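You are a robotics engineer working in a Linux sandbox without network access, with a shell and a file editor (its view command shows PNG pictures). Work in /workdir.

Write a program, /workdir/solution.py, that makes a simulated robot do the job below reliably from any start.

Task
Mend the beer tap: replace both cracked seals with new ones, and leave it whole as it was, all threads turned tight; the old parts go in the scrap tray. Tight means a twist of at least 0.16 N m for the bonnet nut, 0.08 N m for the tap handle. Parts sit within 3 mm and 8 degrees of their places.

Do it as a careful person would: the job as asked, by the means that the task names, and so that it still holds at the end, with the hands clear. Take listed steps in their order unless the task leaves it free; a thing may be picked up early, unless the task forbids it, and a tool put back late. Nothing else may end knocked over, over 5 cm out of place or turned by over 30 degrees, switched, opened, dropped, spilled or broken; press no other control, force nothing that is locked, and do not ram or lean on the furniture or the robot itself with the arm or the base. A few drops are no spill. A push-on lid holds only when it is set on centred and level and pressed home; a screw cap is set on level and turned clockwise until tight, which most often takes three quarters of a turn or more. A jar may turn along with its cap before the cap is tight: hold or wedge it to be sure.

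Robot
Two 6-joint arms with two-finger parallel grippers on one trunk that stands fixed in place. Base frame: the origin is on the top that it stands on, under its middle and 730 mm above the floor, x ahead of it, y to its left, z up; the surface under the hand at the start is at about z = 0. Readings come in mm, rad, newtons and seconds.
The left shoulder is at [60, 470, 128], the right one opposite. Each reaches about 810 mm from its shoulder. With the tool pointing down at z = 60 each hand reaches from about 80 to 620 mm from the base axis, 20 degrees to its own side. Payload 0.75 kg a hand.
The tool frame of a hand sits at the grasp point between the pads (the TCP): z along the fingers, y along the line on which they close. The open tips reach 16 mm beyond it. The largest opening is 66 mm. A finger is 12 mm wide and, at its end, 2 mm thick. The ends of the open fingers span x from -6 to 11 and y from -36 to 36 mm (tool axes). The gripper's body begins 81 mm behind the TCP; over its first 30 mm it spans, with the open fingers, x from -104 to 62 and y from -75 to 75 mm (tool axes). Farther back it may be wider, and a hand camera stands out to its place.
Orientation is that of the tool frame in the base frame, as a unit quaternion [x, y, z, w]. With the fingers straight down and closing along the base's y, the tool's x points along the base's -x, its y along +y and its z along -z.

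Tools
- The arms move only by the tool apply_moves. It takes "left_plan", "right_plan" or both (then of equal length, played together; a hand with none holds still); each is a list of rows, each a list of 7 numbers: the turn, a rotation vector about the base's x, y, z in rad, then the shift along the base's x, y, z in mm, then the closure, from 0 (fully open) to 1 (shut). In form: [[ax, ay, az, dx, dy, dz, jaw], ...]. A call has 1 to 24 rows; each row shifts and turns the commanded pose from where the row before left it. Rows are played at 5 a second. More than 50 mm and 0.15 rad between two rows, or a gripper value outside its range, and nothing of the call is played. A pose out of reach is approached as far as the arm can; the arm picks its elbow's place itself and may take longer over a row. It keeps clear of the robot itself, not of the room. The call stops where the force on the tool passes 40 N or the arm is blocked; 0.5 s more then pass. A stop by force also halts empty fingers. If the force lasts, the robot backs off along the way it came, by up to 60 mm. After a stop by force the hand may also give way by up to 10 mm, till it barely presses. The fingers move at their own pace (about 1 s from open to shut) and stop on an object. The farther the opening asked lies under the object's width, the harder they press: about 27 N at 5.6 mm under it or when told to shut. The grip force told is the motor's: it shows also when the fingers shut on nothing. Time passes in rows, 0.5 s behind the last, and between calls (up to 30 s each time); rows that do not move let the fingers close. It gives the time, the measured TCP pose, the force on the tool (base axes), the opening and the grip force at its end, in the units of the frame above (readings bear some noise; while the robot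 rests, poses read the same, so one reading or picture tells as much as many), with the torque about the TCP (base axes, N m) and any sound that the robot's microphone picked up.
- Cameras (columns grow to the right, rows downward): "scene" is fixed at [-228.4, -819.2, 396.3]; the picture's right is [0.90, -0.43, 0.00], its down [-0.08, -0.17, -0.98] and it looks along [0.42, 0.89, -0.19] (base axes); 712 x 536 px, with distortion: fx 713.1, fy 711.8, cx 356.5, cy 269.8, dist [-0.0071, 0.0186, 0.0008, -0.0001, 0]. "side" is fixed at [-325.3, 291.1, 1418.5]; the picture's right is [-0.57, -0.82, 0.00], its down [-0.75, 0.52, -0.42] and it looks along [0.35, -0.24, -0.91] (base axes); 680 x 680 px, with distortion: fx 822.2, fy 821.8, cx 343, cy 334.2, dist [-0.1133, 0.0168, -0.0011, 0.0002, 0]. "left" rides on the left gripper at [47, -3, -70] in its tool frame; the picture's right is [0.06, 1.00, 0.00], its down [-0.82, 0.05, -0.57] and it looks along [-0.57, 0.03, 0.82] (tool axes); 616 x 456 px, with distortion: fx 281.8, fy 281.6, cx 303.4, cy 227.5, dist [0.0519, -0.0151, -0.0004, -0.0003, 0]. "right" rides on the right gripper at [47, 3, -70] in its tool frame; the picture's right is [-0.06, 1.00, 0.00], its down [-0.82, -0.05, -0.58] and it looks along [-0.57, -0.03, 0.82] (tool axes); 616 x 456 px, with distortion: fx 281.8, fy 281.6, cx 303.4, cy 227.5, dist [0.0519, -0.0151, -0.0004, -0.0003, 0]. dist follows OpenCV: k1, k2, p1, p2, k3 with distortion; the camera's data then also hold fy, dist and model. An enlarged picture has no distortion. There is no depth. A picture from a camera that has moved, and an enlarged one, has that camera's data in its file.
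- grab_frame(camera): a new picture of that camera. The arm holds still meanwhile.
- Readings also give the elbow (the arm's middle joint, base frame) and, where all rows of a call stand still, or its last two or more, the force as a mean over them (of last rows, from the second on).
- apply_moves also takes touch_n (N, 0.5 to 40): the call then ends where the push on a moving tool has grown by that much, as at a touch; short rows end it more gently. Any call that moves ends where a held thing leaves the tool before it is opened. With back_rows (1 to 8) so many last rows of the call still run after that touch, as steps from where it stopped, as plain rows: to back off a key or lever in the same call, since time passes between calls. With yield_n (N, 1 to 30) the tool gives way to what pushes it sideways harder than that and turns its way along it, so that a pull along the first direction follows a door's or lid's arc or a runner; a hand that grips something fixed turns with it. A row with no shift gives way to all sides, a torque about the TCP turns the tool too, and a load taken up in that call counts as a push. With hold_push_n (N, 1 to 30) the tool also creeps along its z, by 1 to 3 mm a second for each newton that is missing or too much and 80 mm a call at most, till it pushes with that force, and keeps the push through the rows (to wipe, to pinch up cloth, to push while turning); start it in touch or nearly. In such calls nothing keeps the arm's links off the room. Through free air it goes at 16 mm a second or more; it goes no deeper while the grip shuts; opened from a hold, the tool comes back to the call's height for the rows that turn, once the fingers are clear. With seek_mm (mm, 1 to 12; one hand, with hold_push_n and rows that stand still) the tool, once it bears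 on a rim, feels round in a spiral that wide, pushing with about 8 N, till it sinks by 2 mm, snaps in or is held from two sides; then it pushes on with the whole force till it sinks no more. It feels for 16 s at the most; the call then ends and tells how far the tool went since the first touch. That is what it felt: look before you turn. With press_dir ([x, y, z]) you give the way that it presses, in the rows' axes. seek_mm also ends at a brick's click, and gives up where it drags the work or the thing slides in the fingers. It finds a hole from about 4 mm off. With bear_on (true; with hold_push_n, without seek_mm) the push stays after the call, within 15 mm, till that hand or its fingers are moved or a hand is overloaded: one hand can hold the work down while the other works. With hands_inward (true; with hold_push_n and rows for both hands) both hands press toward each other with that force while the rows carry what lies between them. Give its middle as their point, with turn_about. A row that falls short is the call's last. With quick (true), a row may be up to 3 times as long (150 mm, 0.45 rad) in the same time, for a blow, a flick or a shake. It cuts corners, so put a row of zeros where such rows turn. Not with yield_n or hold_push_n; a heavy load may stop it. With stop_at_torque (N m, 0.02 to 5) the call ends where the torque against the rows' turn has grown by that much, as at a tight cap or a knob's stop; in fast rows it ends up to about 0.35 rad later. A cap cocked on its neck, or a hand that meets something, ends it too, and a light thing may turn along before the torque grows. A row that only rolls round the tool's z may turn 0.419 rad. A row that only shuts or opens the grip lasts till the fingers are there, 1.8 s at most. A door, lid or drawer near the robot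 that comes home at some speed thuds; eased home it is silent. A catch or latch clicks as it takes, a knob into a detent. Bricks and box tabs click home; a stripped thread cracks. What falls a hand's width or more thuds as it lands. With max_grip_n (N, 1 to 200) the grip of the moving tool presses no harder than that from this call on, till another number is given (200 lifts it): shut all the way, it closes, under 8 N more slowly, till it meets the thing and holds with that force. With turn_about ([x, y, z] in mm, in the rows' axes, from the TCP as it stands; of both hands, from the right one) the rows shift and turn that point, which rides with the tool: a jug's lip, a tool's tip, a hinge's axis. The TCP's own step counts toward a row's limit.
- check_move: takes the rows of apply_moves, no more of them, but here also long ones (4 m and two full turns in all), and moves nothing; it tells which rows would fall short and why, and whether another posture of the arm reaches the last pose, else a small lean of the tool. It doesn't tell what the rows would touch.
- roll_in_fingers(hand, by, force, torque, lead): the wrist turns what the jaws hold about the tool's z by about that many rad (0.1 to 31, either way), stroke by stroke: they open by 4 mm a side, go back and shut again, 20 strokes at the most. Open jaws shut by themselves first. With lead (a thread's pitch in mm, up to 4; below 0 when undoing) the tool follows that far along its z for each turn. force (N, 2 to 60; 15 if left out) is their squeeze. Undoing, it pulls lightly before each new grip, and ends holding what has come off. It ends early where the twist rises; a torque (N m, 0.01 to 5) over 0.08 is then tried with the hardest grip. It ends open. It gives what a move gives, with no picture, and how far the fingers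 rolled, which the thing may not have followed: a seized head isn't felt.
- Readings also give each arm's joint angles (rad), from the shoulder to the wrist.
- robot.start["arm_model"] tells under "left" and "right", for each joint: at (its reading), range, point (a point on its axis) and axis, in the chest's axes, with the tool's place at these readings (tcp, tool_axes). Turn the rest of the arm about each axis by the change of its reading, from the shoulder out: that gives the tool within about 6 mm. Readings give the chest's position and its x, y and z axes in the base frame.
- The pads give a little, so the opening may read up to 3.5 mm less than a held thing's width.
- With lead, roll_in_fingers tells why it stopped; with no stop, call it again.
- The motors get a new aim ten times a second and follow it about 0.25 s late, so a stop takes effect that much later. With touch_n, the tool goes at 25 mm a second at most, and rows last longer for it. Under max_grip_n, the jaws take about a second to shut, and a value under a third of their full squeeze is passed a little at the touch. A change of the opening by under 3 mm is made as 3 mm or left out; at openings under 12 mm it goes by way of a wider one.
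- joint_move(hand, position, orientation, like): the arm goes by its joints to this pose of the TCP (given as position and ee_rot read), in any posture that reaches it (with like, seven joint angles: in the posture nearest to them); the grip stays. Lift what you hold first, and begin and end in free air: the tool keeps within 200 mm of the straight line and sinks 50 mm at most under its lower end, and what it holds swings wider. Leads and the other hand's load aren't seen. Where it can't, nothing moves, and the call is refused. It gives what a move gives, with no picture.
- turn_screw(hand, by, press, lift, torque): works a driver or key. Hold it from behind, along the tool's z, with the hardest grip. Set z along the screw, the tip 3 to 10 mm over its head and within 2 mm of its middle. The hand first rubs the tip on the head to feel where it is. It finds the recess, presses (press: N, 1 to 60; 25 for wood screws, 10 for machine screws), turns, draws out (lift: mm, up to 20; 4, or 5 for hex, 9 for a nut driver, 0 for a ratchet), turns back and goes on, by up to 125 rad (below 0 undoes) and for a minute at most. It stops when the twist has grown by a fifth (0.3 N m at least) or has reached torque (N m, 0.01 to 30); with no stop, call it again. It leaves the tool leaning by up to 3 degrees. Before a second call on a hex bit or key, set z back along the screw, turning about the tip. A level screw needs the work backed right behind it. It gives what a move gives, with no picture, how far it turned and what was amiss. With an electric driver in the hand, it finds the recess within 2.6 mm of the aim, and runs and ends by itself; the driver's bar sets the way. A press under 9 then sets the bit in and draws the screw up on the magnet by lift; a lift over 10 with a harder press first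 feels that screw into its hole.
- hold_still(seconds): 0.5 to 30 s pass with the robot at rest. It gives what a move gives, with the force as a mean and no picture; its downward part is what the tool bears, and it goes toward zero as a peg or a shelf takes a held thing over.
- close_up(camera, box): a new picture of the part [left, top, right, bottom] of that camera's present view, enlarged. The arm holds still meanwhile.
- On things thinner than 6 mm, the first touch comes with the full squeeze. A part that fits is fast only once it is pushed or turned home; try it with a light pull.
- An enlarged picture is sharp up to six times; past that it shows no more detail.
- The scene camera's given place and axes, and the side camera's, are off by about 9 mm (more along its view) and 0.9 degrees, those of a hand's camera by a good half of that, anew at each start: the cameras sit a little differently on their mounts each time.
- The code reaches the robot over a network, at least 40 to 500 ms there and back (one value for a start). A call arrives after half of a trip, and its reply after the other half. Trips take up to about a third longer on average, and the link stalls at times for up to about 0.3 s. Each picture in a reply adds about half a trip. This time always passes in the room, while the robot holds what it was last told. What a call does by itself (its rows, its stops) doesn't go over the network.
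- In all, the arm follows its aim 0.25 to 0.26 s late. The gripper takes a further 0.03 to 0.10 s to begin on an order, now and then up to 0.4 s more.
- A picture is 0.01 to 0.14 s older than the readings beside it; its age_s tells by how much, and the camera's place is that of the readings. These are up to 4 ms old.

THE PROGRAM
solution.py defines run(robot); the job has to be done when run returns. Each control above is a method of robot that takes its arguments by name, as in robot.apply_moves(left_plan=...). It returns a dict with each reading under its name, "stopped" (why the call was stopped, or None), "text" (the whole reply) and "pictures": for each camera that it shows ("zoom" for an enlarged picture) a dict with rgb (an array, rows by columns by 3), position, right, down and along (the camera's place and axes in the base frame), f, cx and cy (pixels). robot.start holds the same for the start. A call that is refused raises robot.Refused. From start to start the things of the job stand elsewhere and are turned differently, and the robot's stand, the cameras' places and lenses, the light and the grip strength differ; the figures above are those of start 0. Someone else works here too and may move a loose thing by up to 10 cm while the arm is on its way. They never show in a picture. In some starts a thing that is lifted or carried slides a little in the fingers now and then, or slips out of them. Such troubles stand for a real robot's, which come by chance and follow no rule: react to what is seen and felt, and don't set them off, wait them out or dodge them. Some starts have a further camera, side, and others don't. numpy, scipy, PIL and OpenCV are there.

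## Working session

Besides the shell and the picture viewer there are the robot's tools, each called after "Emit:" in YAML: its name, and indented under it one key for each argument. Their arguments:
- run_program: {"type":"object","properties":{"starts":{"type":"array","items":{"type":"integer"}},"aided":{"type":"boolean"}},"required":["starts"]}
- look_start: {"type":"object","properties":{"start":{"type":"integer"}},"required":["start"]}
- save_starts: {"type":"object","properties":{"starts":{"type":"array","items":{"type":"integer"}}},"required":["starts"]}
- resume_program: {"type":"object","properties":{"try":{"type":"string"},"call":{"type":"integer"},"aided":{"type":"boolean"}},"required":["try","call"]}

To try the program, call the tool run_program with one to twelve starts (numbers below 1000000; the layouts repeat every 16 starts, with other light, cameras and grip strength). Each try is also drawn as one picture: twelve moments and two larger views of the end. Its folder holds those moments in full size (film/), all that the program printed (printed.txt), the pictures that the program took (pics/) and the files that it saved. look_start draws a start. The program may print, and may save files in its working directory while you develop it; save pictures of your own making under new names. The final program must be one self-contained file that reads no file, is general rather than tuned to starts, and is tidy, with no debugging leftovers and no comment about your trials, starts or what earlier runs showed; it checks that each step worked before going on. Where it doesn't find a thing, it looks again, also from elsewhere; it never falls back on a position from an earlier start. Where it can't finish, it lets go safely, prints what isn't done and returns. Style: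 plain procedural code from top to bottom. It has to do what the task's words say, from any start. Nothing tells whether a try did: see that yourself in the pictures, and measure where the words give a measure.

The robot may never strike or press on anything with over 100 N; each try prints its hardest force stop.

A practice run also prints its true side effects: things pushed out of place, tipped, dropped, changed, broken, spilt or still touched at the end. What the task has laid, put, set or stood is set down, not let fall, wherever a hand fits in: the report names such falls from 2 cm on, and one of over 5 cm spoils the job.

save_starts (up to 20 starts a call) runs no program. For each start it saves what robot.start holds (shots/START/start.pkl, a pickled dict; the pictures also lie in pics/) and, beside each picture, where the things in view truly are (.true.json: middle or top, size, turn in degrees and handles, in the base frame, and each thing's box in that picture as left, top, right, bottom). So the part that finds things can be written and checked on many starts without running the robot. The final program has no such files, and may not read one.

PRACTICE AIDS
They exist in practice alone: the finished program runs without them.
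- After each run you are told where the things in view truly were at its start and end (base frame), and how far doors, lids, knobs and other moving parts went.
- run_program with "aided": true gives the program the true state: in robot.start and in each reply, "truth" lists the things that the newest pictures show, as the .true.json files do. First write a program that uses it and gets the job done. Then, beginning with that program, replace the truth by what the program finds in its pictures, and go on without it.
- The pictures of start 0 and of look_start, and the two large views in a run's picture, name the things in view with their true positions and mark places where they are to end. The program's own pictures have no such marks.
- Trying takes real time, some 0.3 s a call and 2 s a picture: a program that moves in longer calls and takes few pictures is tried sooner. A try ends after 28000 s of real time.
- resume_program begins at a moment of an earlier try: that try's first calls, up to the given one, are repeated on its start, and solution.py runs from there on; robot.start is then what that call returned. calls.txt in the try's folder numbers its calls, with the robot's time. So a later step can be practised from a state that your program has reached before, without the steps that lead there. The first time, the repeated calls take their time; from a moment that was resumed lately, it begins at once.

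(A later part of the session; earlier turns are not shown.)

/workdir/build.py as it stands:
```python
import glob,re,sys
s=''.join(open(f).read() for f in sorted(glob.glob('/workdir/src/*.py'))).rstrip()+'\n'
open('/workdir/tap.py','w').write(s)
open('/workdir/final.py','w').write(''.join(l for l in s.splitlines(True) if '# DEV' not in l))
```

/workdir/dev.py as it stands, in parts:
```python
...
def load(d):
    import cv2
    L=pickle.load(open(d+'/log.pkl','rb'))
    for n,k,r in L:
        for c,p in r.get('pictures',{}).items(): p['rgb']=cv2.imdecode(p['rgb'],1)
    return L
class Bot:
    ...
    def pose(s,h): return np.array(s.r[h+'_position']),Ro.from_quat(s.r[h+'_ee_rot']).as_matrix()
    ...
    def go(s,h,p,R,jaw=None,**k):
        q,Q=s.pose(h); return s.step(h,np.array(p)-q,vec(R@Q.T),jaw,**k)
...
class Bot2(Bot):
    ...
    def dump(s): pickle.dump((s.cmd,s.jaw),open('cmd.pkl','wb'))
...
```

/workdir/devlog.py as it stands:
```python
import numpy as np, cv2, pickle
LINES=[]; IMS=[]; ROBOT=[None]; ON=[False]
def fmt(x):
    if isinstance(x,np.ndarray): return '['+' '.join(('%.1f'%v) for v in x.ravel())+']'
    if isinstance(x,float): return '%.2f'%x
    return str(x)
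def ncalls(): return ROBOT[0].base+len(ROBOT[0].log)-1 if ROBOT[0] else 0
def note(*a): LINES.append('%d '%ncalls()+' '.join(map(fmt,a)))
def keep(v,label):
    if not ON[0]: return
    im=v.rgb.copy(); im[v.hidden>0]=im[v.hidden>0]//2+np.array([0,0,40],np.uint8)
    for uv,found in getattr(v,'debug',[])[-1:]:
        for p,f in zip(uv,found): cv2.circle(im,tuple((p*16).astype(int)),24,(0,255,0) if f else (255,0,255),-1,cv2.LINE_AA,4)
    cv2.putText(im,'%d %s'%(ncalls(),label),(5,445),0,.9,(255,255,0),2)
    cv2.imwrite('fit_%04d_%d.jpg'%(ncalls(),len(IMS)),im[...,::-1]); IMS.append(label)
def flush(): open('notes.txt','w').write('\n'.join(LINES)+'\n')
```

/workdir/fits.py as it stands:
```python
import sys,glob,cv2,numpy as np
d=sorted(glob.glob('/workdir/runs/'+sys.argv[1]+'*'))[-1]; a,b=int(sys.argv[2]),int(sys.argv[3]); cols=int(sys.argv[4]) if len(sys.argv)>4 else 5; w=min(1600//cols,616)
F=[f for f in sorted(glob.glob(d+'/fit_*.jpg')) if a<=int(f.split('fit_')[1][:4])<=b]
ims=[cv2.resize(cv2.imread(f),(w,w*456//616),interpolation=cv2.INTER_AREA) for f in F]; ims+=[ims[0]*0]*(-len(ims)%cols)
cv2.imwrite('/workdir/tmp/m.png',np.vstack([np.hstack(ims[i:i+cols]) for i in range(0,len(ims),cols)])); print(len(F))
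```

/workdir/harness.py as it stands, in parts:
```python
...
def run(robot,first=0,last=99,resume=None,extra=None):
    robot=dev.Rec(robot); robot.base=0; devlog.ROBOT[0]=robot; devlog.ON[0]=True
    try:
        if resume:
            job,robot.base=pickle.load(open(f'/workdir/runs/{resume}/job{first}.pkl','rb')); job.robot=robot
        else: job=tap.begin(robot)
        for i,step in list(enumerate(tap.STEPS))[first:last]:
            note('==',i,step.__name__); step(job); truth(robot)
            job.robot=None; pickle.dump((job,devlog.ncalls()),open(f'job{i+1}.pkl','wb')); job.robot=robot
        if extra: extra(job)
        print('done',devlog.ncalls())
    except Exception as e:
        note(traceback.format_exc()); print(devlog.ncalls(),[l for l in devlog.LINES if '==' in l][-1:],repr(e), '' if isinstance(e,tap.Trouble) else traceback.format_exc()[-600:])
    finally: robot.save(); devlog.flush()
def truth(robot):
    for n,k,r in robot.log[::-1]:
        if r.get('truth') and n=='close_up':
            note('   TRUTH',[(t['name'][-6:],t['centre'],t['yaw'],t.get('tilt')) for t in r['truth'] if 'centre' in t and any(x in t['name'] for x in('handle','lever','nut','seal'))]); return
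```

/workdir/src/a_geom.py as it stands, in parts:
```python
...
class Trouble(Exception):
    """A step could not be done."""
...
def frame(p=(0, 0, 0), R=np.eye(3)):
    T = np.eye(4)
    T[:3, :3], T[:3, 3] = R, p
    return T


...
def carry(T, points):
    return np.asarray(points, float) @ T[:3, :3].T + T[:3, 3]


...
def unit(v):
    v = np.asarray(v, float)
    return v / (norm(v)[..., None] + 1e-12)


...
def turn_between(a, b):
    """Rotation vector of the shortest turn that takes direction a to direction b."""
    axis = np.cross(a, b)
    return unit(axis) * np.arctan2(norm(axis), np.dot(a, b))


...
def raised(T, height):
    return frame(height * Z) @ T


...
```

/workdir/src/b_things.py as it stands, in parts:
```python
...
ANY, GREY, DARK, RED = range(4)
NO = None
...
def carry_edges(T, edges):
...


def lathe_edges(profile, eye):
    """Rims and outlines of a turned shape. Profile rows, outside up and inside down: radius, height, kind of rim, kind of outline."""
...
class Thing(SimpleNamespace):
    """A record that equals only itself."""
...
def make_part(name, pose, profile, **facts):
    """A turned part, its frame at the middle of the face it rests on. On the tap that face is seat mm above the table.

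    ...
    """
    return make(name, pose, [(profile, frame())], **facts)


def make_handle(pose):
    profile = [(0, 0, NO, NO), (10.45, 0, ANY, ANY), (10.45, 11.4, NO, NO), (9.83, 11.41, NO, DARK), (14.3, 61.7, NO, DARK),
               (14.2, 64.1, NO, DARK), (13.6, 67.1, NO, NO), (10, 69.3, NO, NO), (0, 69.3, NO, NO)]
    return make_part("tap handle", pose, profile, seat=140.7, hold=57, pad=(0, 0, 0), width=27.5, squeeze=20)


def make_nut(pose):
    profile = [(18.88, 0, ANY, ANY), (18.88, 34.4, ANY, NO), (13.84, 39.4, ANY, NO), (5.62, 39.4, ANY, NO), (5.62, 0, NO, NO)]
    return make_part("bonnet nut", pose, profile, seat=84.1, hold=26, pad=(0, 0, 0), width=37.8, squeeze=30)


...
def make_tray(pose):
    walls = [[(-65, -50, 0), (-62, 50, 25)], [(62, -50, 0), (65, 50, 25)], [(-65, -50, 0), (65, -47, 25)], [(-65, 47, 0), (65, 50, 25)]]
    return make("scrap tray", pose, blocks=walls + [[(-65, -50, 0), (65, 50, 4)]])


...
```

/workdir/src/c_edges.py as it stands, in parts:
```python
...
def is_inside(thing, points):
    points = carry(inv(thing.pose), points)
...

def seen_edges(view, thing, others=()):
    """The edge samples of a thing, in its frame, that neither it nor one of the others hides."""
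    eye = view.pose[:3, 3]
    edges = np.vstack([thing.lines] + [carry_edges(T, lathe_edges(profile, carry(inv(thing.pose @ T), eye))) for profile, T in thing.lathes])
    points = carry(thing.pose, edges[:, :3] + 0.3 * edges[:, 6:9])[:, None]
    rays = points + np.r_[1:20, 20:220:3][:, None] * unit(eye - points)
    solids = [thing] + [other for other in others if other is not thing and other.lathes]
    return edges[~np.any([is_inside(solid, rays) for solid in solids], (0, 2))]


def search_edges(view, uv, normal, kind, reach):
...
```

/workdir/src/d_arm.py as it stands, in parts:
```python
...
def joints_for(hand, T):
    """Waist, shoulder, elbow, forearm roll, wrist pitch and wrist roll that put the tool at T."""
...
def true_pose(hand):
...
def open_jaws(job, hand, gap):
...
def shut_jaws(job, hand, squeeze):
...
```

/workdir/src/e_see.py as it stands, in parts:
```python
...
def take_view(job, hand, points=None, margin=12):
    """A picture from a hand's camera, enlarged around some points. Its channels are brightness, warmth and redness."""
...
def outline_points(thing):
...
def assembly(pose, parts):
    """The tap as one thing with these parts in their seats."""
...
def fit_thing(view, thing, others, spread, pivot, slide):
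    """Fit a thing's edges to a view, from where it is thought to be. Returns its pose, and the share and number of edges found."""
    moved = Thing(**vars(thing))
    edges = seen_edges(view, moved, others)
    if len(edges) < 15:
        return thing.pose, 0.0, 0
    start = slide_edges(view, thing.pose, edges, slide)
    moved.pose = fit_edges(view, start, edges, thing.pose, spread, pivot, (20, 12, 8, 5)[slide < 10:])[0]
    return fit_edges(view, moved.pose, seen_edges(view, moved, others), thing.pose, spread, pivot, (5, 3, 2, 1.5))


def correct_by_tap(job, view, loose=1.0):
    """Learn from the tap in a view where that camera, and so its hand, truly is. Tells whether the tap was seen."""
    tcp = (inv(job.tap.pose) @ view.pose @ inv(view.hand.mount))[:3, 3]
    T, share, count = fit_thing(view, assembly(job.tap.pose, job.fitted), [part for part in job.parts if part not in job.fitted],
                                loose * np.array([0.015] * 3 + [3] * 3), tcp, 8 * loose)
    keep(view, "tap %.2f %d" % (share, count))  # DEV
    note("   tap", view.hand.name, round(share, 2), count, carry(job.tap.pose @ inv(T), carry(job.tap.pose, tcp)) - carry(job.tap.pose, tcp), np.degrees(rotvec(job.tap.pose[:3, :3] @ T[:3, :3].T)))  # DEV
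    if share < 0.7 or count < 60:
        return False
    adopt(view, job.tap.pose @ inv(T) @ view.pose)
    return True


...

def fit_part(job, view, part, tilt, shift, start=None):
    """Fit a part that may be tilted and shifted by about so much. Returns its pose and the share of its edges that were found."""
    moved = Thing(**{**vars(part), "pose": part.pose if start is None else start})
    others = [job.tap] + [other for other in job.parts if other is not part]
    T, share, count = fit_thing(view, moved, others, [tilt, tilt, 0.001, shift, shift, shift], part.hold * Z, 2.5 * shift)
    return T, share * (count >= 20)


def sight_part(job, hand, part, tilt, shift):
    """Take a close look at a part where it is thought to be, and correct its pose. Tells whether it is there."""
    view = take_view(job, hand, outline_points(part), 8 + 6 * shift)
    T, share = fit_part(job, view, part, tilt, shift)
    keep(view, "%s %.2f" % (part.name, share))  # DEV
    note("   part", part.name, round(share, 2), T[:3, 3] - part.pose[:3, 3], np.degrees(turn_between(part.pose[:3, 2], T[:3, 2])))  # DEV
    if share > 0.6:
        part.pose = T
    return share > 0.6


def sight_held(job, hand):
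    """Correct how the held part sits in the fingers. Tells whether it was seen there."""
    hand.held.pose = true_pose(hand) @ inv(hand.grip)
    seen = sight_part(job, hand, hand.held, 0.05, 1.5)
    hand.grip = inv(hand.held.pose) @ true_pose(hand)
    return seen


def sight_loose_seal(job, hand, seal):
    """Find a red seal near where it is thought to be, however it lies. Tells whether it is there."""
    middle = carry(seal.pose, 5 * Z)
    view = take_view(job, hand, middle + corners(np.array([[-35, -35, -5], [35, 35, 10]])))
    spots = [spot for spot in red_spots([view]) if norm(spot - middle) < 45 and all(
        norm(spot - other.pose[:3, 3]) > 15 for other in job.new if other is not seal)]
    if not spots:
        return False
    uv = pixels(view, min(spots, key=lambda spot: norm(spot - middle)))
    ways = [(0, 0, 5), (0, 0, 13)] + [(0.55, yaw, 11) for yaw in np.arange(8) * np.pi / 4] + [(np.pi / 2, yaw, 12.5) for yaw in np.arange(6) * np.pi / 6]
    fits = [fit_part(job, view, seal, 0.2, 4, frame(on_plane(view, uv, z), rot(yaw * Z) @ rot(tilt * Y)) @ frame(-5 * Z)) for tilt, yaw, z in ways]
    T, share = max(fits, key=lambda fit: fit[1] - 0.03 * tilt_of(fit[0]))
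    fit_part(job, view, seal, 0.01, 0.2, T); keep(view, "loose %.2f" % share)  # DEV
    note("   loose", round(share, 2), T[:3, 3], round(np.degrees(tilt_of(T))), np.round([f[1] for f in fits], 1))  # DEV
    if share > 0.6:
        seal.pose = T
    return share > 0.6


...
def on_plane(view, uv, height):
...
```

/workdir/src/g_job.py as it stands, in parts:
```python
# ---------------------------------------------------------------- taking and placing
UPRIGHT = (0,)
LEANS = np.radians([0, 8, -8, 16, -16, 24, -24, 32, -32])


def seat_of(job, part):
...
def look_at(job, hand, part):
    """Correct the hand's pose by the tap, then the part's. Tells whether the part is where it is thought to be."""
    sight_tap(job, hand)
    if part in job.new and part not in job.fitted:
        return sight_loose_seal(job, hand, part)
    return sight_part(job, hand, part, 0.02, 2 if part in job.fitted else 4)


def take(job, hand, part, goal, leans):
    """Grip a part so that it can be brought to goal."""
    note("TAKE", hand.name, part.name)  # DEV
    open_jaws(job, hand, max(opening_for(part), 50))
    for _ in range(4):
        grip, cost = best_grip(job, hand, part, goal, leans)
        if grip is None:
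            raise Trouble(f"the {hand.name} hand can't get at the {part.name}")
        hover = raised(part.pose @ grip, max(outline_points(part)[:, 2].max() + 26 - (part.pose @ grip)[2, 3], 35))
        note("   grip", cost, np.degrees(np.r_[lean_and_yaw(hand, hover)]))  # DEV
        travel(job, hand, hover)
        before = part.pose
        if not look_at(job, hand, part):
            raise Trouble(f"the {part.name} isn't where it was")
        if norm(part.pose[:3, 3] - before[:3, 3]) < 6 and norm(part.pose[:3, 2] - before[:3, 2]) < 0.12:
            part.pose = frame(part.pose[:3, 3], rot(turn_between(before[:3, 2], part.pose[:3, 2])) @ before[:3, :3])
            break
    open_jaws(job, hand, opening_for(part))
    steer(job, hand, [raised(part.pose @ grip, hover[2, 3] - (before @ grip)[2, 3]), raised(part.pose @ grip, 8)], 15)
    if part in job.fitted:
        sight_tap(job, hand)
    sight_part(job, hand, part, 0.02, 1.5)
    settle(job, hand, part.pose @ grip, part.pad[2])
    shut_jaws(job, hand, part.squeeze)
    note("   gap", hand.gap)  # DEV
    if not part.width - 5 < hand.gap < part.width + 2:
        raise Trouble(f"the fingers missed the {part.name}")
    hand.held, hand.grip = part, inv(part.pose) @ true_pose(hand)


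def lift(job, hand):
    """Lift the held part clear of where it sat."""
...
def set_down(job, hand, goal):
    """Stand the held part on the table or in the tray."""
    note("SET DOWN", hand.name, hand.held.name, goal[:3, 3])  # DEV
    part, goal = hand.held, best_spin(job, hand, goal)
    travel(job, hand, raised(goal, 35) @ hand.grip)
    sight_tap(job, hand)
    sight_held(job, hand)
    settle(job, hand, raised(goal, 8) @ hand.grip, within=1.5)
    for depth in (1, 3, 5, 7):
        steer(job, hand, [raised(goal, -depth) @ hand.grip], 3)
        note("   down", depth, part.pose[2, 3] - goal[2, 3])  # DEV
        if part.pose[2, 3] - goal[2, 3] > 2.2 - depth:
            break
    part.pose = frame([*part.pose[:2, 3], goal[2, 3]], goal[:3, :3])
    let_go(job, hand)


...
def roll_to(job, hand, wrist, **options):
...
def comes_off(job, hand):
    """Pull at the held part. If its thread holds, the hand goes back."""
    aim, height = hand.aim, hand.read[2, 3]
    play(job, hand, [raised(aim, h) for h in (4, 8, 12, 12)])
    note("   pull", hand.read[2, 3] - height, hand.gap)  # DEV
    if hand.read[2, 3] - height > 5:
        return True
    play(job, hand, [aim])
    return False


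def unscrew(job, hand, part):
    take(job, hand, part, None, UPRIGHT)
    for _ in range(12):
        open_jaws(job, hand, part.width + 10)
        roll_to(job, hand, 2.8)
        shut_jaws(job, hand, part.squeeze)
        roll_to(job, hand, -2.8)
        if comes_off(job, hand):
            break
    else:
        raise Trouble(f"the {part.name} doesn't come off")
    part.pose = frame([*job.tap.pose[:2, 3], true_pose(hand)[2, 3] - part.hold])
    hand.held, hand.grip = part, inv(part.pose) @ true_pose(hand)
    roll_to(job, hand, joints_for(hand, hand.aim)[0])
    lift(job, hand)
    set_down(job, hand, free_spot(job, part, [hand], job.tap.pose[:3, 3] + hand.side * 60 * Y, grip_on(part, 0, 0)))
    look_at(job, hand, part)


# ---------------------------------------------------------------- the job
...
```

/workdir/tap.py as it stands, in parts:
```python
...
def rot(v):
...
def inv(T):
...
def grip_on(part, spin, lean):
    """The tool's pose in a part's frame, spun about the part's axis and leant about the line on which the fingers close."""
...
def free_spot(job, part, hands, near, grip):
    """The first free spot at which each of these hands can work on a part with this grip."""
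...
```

Emit:
run_program:
  starts: [14]
  aided: true

```text
start 14: the program ran to its end; ended at 228 s after 133 calls; force stops 0; side effects: tap bonnet is still touched; picture: runs/024_start14/film.png
truly, at the start (base frame, mm): new seal middle [255.0, 259.0, 5.0], turned -88.0 degrees; tap lever middle [175.0, -50.0, 109.0], turned -90.0 degrees; new seal middle [227.0, 92.0, 5.0], turned -49.0 degrees; bonnet nut middle [175.0, -50.0, 103.0], turned -90.0 degrees; tap handle middle [175.0, -50.0, 175.0], turned -90.0 degrees; tap scrap top [193.0, -288.0, 4.0], turned -109.0 degrees; leaflet middle [399.0, -127.0, 133.0], turned -88.0 degrees; scrap tray middle [193.0, -288.0, 13.0], turned -109.0 degrees
truly, at the end (base frame, mm): new seal middle [255.0, 259.0, 5.0], turned -88.0 degrees; tap lever middle [174.0, -50.0, 109.0], turned -96.0 degrees; new seal middle [227.0, 92.0, 5.0], turned -49.0 degrees; bonnet nut middle [172.0, -50.0, 177.0], turned -121.0 degrees; tap handle middle [113.0, -168.0, 35.0], turned -174.0 degrees; cracked seal middle [174.0, -51.0, 93.0], turned -104.0 degrees; cracked seal middle [174.0, -51.0, 113.0], turned -97.0 degrees; tap scrap top [193.0, -288.0, 4.0], turned -109.0 degrees; leaflet middle [399.0, -127.0, 133.0], turned -88.0 degrees; spares block middle [116.0, 138.0, 8.0], turned -86.0 degrees; scrap tray middle [193.0, -288.0, 13.0], turned -109.0 degrees
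133 ['133 Traceback (most recent call last):\n  File "/workdir/harness.py", line 11, in run\n    note(\'==\',i,step.__name__); step(job); truth(robot)\n                                ~~~~^^^^^\n  File "/workdir/tap.py", line 1127, in step_nut\n    unscrew(job, nearer_hand(job, job.tap.pose[:3, 3]), job.nut)\n    ~~~~~~~^^^^^^^^^^^^^^^^^^^^^^^^^^^^^^^^^^^^^^^^^^^^^^^^^^^^^\n  File "/workdir/tap.py", line 1055, in unscrew\n    lift(job, hand)\n    ~~~~^^^^^^^^^^^\n  File "/workdir/tap.py", line 974, in lift\n    raise Trouble(f"the {part.name} isn\'t in the fingers")\ntap.Trouble: the bonnet nut isn\'t in the fingers\n'] Trouble("the bonnet nut isn't in the fingers")
```

```bash
cd /workdir; sed -i "s/if '==' in l\]/if ' == ' in l[:9]]/" harness.py; grep -v '^ ' runs/024_start14/notes.txt | cut -c1-170 | tail -n +10; python fits.py 024 0 999 6
```

```text
22    tap right 1.00 34 [0.5 -0.0 0.1] [0.0 -0.2 -0.0]
22    tap right 1.00 34 [0.5 -0.2 0.4] [0.1 -0.2 -0.0]
22 SURVEY [178.7 -49.4 0.0] -0.36 [array([231.,  91.]), array([260., 257.])]
22    TRUTH [('w seal', [255.0, 259.0, 5.0], -88.0, 0), (' lever', [175.0, -50.0, 109.0], -90.0, 0), ('w seal', [227.0, 92.0, 5.0], -49.0, 0), ('et nut', [175.0, -50.0, 1
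22 == 1 step_handle
22 TAKE right tap handle
23    grip 2.00 [0.0 -0.0 0.0 -0.4]
23    travel right [178.7 -49.4 236.0] at 317.05 merit 0.00
25    tap right 0.90 362 [0.6 -1.3 2.7] [-0.1 0.7 -0.4]
26    part tap handle 0.77 [0.1 0.0 0.6] [-0.1 -0.3 0.0]
29    tap right 0.95 379 [-0.2 0.3 -0.1] [-0.0 0.0 -0.2]
30    part tap handle 0.89 [-0.0 -0.1 -0.2] [0.0 -0.0 0.0]
39    settled 8 [0.1 -0.0 1.7] [0.1 -0.1 -0.2]
41    gap 25.90
47    pull 0.70 25.90
54    pull 0.80 25.60
61    pull 0.90 25.50
68    pull 1.00 25.10
75    pull 11.10 24.40
78    part tap handle 0.62 [2.9 -0.0 0.1] [0.4 -2.5 0.1]
78 SET DOWN right tap handle [120.0 -170.0 0.0]
78    travel right [120.6 -170.3 91.9] at 245.03 merit 0.00
80    part tap handle 0.62 [0.8 -0.9 0.1] [-1.0 -0.4 -0.0]
83    settled 2 [0.2 0.8 -1.8] [-0.0 0.1 -0.0]
84    down 1 0.36
85    down 3 -2.14
86    down 5 -5.04
87    down 7 -6.34
90    part tap handle 0.82 [-2.6 1.4 2.0] [0.1 -0.0 0.0]
90    TRUTH [('w seal', [255.0, 259.0, 5.0], -88.0, 0), (' lever', [175.0, -51.0, 109.0], -86.0, 1), ('w seal', [227.0, 92.0, 5.0], -49.0, 0), ('et nut', [175.0, -50.0, 1
90 == 2 step_nut
90 TAKE right bonnet nut
91    grip 2.22 [0.0 -0.0 0.0 -0.4]
91    travel right [178.7 -49.4 149.5] at 194.50 merit 0.00
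93    tap right 0.90 427 [-0.6 0.8 0.4] [-0.0 -0.1 -0.2]
94    part bonnet nut 0.98 [-0.0 0.1 0.2] [-0.0 -0.0 0.0]
97    tap right 0.90 376 [-0.1 0.1 0.0] [-0.0 -0.0 -0.1]
98    part bonnet nut 0.98 [0.0 -0.0 -0.2] [-0.0 -0.0 0.0]
101    settled 2 [-0.2 0.3 0.5] [0.3 0.1 -0.1]
103    gap 37.00
109    pull 0.10 36.10
116    pull 1.90 36.10
123    pull 1.50 36.80
130    pull 5.20 37.00
133    part bonnet nut 0.27 [2.1 0.3 1.4] [0.6 0.5 -0.0]
133 Traceback (most recent call last):
tap.Trouble: the bonnet nut isn't in the fingers

22
```

View /workdir/tmp/m.png

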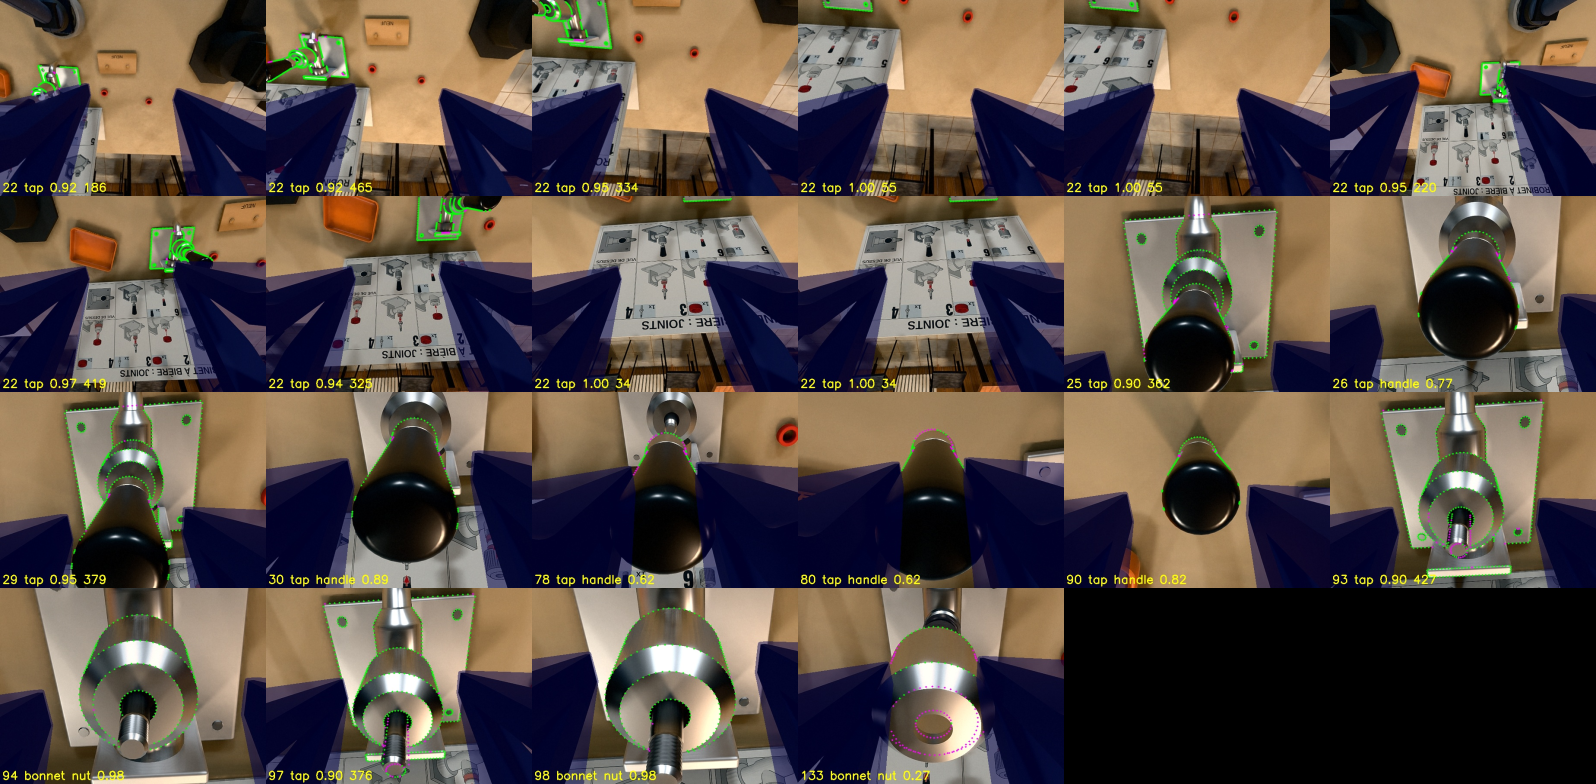

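```bash
cd /workdir; python - <<'EOF'
import re
def sub(f,*pairs):
    s=open(f).read()
    for a,b in zip(pairs[::2],pairs[1::2]):
        assert a in s,a
        s=s.replace(a,b)
    open(f,'w').write(s)
open('/workdir/ed.py','w').write('''def sub(f,*pairs):
    f='/workdir/src/'+f; s=open(f).read()
    for a,b in zip(pairs[::2],pairs[1::2]):
        assert a in s,a
        s=s.replace(a,b)
    open(f,'w').write(s)
def put(f,name,text):
    """replace the top-level function name by text"""
    import re
    f='/workdir/src/'+f; s=open(f).read(); i=s.index('def '+name+'('); m=re.search(r'\\n\\n\\n(?=\\S)|\\n*\\Z',s[i:])
    open(f,'w').write(s[:i]+text.strip('\\n')+s[i+m.start():] if text else s[:i]+s[i+m.end():])
''')
from ed import *
put('c_edges.py','seen_edges','''
def seen_edges(view, thing, others=()):
    """The edge samples of a thing, in its frame, that neither it nor one of the others hides."""
    eye = view.pose[:3, 3]
    edges = np.vstack([thing.lines] + [carry_edges(T, lathe_edges(profile, carry(inv(thing.pose @ T), eye))) for profile, T in thing.lathes])
    points = carry(thing.pose, edges[:, :3] + 0.3 * edges[:, 6:9])[:, None]
    steps = np.r_[1:20, 20:220:3][:, None] * unit(eye - points)
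    edges[(edges[:, 9] >= DARK) & is_inside(thing, points - steps[:, :30]).any(1), 9] = ANY
    return edges[~np.any([is_inside(solid, points + steps) for solid in [thing, *others]], (0, 2))]
''')
put('b_things.py','make_handle','''
def make_handle(pose):
    dome = [(7.6 + 6.7 * np.cos(a), 62.6 + 6.7 * np.sin(a), NO, DARK) for a in np.radians([-5, 10, 20, 27, 32, 36, 40, 44, 49, 55])]
    profile = [(0, 0, NO, NO), (10.45, 0, ANY, ANY), (10.45, 11.4, ANY, NO), (9.83, 11.41, NO, DARK), *dome, (9.5, 69.3, NO, NO), (0, 69.3, NO, NO)]
    return make_part("tap handle", pose, profile, seat=140.7, hold=57, pad=(0, 0, 0), width=27.5, squeeze=20, pitch=1.25, thread=5.5)
''')
sub('b_things.py',"squeeze=30)","squeeze=30, pitch=1.5, thread=5.2)")
put('e_see.py','fit_part','''
def fit_part(job, view, part, start, spread):
    """Fit a part that lies within about spread of the pose start. Returns its pose and the share of its edges that were found."""
    others = [job.tap] + [other for other in job.parts if other is not part]
    T, share, count = fit_thing(view, Thing(**{**vars(part), "pose": start}), others, spread, part.hold * Z, 2.5 * max(spread))
    return T, share * (count >= 20)


def play_of(tilt, shift):
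    return [tilt, tilt, 0.001, shift, shift, shift]
''')
put('e_see.py','sight_part','''
def sight_part(job, hand, part, spread, spin=0.0):
    """Take a close look at a part where it is thought to be, and correct its pose. Tells whether it is there."""
    view = take_view(job, hand, outline_points(part), 8 + 6 * max(spread))
    T, share = fit_part(job, view, part, part.pose @ frame(R=rot(spin * Z)), spread)
    keep(view, "%s %.2f" % (part.name, share), part, T)  # DEV
    note("   part", part.name, round(share, 2), T[:3, 3] - part.pose[:3, 3], np.degrees(turn_between(part.pose[:3, 2], T[:3, 2])))  # DEV
    if share > 0.5:
        part.pose = T @ frame(R=rot(-spin * Z))
    return share > 0.5
''')
put('e_see.py','sight_held','''
def clasp(hand, part):
    """Note that the hand now holds this part. The pads have drawn it into the plane between them."""
    P = inv(true_pose(hand)) @ part.pose
    R = rot(turn_between(P[:3, 2], P[:3, 2] * [1, 0, 1])) @ P[:3, :3]
    hand.held, hand.grip = part, inv(frame(carry(P, part.hold * Z) * [1, 0, 1], R) @ frame(-part.hold * Z))


def sight_held(job, hand):
    """Correct how the held part sits in the fingers, which let it slide and swivel only along their faces. Tells whether it is there."""
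    hand.held.pose = true_pose(hand) @ inv(hand.grip)
    spin = np.arctan2(-hand.grip[0, 1], hand.grip[1, 1])
    seen = sight_part(job, hand, hand.held, [0.008, 0.03, 0.001, 1.2, 0.4, 2], spin)
    hand.grip = inv(hand.held.pose) @ true_pose(hand)
    note("   in hand", inv(hand.grip)[:3, 3], np.degrees(turn_between(-Z, inv(hand.grip)[:3, 2])))  # DEV
    return seen
''')
sub('e_see.py',"fit_part(job, view, seal, 0.2, 4, frame(on_plane(view, uv, z), rot(yaw * Z) @ rot(tilt * Y)) @ frame(-5 * Z)) for","fit_part(job, view, seal, frame(on_plane(view, uv, z), rot(yaw * Z) @ rot(tilt * Y)) @ frame(-5 * Z), play_of(0.2, 4))\n            for",
 '''fit_part(job, view, seal, 0.01, 0.2, T); keep(view, "loose %.2f" % share)''','''fit_part(job, view, seal, T, play_of(0.01, 0.2)); keep(view, "loose %.2f" % share, seal, T)''',
 '''keep(view, "tap %.2f %d" % (share, count))''','''keep(view, "tap %.2f %d" % (share, count), assembly(job.tap.pose, job.fitted), T, [p.name for p in job.fitted])''')
sub('g_job.py',"sight_part(job, hand, part, 0.02, 2 if part in job.fitted else 4)","sight_part(job, hand, part, play_of(0.02, 2 if part in job.fitted else 4))","sight_part(job, hand, part, 0.02, 1.5)","sight_part(job, hand, part, play_of(0.02, 1.5))",
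 '''    hand.held, hand.grip = part, inv(part.pose) @ true_pose(hand)


def lift''','''    clasp(hand, part)


def lift''',"for depth in (1, 3, 5, 7):","for depth in range(1, 14, 2):","(4, 8, 12, 12)","(5, 10, 15, 15)")
put('g_job.py','unscrew','''
def unscrew(job, hand, part):
    take(job, hand, part, None, UPRIGHT)
    for stroke in range(12):
        open_jaws(job, hand, part.width + 10)
        roll_to(job, hand, STROKE / 2)
        shut_jaws(job, hand, part.squeeze)
        part.pose = raised(seat_of(job, part), min(stroke * STROKE / (2 * np.pi) * part.pitch, part.thread))
        clasp(hand, part)
        roll_to(job, hand, -STROKE / 2)
        if comes_off(job, hand):
            break
    else:
        raise Trouble(f"the {part.name} doesn't come off")
    roll_to(job, hand, joints_for(hand, hand.aim)[0])
    lift(job, hand)
    set_down(job, hand, free_spot(job, part, [hand], job.tap.pose[:3, 3] + hand.side * 60 * Y, grip_on(part, 0, 0)))
    look_at(job, hand, part)
''')
sub('g_job.py','''UPRIGHT = (0,)
''','''UPRIGHT = (0,)
STROKE = 5.6
''')
s=open('/workdir/devlog.py').read()
s=s.replace("def keep(v,label):\n    if not ON[0]: return\n","def keep(v,label,thing=None,T=None,extra=None):\n    if not ON[0]: return\n    pickle.dump(dict(rgb=cv2.imencode('.png',v.rgb)[1],hidden=cv2.imencode('.png',v.hidden)[1],f=v.f,centre=v.centre,pose=v.pose,label=label,name=thing.name,prior=thing.pose,T=T,extra=extra),open('view_%04d_%d.pkl'%(ncalls(),len(IMS)),'wb'))\n")
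open('/workdir/devlog.py','w').write(s)
s=open('/workdir/harness.py').read()
s=s.replace("t['centre'],t['yaw'],t.get('tilt'))","*map(int,t['centre']),int(t['yaw']),t.get('tilt'))").replace("note('   TRUTH',[","note('   TRUTH',str([").replace("'seal'))]); return","'seal'))]).replace(', ',',').replace(\"'\",'')); return")
open('/workdir/harness.py','w').write(s)
EOF
python build.py; df -h /workdir | tail -1
```

```text
/dev/vda        252G  3.0G   79G   4% /
```

Emit:
run_program:
  starts: [14]
  aided: true

```text
start 14: the program ran to its end; ended at 244 s after 141 calls; force stops 0; side effects: none; picture: runs/025_start14/film.png
truly, at the start (base frame, mm): new seal middle [255.0, 259.0, 5.0], turned -88.0 degrees; tap lever middle [175.0, -50.0, 109.0], turned -90.0 degrees; new seal middle [227.0, 92.0, 5.0], turned -49.0 degrees; bonnet nut middle [175.0, -50.0, 103.0], turned -90.0 degrees; tap handle middle [175.0, -50.0, 175.0], turned -90.0 degrees; tap scrap top [193.0, -288.0, 4.0], turned -109.0 degrees; leaflet middle [399.0, -127.0, 133.0], turned -88.0 degrees; scrap tray middle [193.0, -288.0, 13.0], turned -109.0 degrees
truly, at the end (base frame, mm): new seal middle [255.0, 259.0, 5.0], turned -88.0 degrees; tap lever middle [174.0, -51.0, 109.0], turned -86.0 degrees; new seal middle [227.0, 92.0, 5.0], turned -49.0 degrees; bonnet nut middle [196.0, -159.0, 20.0], turned -110.0 degrees; tap handle middle [115.0, -168.0, 35.0], turned -163.0 degrees; cracked seal middle [175.0, -50.0, 93.0], turned -90.0 degrees; cracked seal middle [174.0, -51.0, 113.0], turned -86.0 degrees; tap scrap top [193.0, -288.0, 4.0], turned -109.0 degrees; scrap tray middle [193.0, -288.0, 13.0], turned -109.0 degrees; leaflet middle [399.0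, -127.0, 133.0], turned -88.0 degrees; spares block middle [116.0, 138.0, 8.0], turned -86.0 degrees
141 ['140 == 3 step_upper'] Trouble("the right hand can't get at the cracked seal")
```

```bash
cd /workdir; python - <<'EOF'
from ed import *
sub('b_things.py',"(65, 50, 4)]]","(65, 50, 0.5)]]")
EOF
python build.py
cat > go.sh <<'EOF'
#!/bin/bash
# go.sh [first last resume]
python build.py
cat > solution.py <<EOT
import sys; sys.path.insert(0,'/workdir')
import harness
def run(robot): harness.run(robot,${1:-0},${2:-99},${3:+'$3'})
EOT
if [ -n "$3" ]; then python -c "
import pickle,tap;print('call',pickle.load(open('runs/$3/job$1.pkl','rb'))[1])"; fi
EOF
chmod +x go.sh; ./go.sh 3 99 025_start14; cat solution.py; grep -E 'in hand|part|down|pull' runs/025_start14/notes.txt | cut -c1-100
```

```text
call 140
import sys; sys.path.insert(0,'/workdir')
import harness
def run(robot): harness.run(robot,3,99,'025_start14')
26    part tap handle 0.61 [-0.2 0.1 1.5] [-0.1 -0.4 0.0]
30    part tap handle 0.84 [0.1 -0.1 -0.9] [0.0 -0.1 0.0]
50    pull 0.60 25.90
57    pull 0.90 25.30
64    pull 1.30 25.30
71    pull 1.40 25.50
78    pull 12.80 25.20
81    part tap handle 0.69 [1.1 0.5 0.2] [0.4 -0.9 0.0]
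81    in hand [-0.1 0.5 50.4] [-0.4 -0.4 0.0]
83    part tap handle 0.76 [-0.1 -0.0 0.4] [0.1 -0.4 -0.0]
83    in hand [-0.0 0.5 50.0] [-0.4 -0.8 0.0]
87    down 1 -0.64
88    down 3 -0.94
89    down 5 -0.94
92    part tap handle 0.64 [-0.3 0.2 2.5] [0.2 -0.2 0.0]
96    part bonnet nut 0.97 [-0.0 0.0 0.2] [-0.1 -0.0 0.0]
100    part bonnet nut 0.97 [-0.0 0.0 -0.2] [0.0 0.0 -0.0]
109    pull 1.20 36.00
116    pull 2.90 36.10
123    pull 3.00 36.10
130    pull 7.00 37.00
133    part bonnet nut 0.96 [0.3 0.1 0.3] [0.1 -0.4 0.0]
133    in hand [0.3 0.1 17.5] [-0.1 0.2 0.0]
135    part bonnet nut 0.99 [0.1 -0.0 0.0] [-0.0 -0.1 -0.0]
135    in hand [0.2 0.1 17.4] [-0.1 0.1 0.0]
137    down 1 2.30
140    part bonnet nut 0.98 [-0.1 0.5 2.3] [-0.1 0.3 0.0]
    raise Trouble(f"the {hand.name} hand can't get at the {part.name}")
```

```bash
cd /workdir; ls; cat solution.py; wc -l src/*.py; cat go.sh; cat harness.py
```

```text
__pycache__
ba0.py
build.py
cal_data.py
cal_fing.py
cal_he.py
cal_tap.py
cal_tap2.py
cal_tap3.py
cal_tap4.py
dev.py
devlog.py
dq.py
ed.py
final.py
fits.py
go.sh
harness.py
he0.py
lay.py
models0.py
models1.py
mont.py
pics
runs
shots
solution.py
src
start0
t_E.py
t_E2.py
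t_fing.py
t_he.py
t_map.py
t_map2.py
t_map3.py
t_scale.py
t_tap.py
tap.py
tmp
vis.py
import sys; sys.path.insert(0,'/workdir')
import harness
def run(robot): harness.run(robot,3,99,'025_start14')
   84 src/a_geom.py
  175 src/b_things.py
  110 src/c_edges.py
  139 src/d_arm.py
  304 src/e_see.py
  120 src/f_plan.py
  272 src/g_job.py
 1204 total
#!/bin/bash
# go.sh [first last resume]
python build.py
cat > solution.py <<EOT
import sys; sys.path.insert(0,'/workdir')
import harness
def run(robot): harness.run(robot,${1:-0},${2:-99},${3:+'$3'})
EOT
if [ -n "$3" ]; then python -c "
import pickle,tap;print('call',pickle.load(open('runs/$3/job$1.pkl','rb'))[1])"; fi
import sys,pickle,traceback,json,os
import dev,devlog,tap
from devlog import note
def run(robot,first=0,last=99,resume=None,extra=None):
    robot=dev.Rec(robot); robot.base=0; devlog.ROBOT[0]=robot; devlog.ON[0]=True
    try:
        if resume:
            job,robot.base=pickle.load(open(f'/workdir/runs/{resume}/job{first}.pkl','rb')); job.robot=robot
        else: job=tap.begin(robot)
        for i,step in list(enumerate(tap.STEPS))[first:last]:
            note('==',i,step.__name__); step(job); truth(robot)
            job.robot=None; pickle.dump((job,devlog.ncalls()),open(f'job{i+1}.pkl','wb')); job.robot=robot
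        if extra: extra(job)
        print('done',devlog.ncalls())
    except Exception as e:
        note(traceback.format_exc()); print(devlog.ncalls(),[l for l in devlog.LINES if ' == ' in l[:9]][-1:],repr(e), '' if isinstance(e,tap.Trouble) else traceback.format_exc()[-600:])
    finally: robot.save(); devlog.flush()
def truth(robot):
    for n,k,r in robot.log[::-1]:
        if r.get('truth') and n=='close_up':
            note('   TRUTH',str([(t['name'][-6:],*map(int,t['centre']),int(t['yaw']),t.get('tilt')) for t in r['truth'] if 'centre' in t and any(x in t['name'] for x in('handle','lever','nut','seal'))]).replace(', ',',').replace("'",'')); return
```

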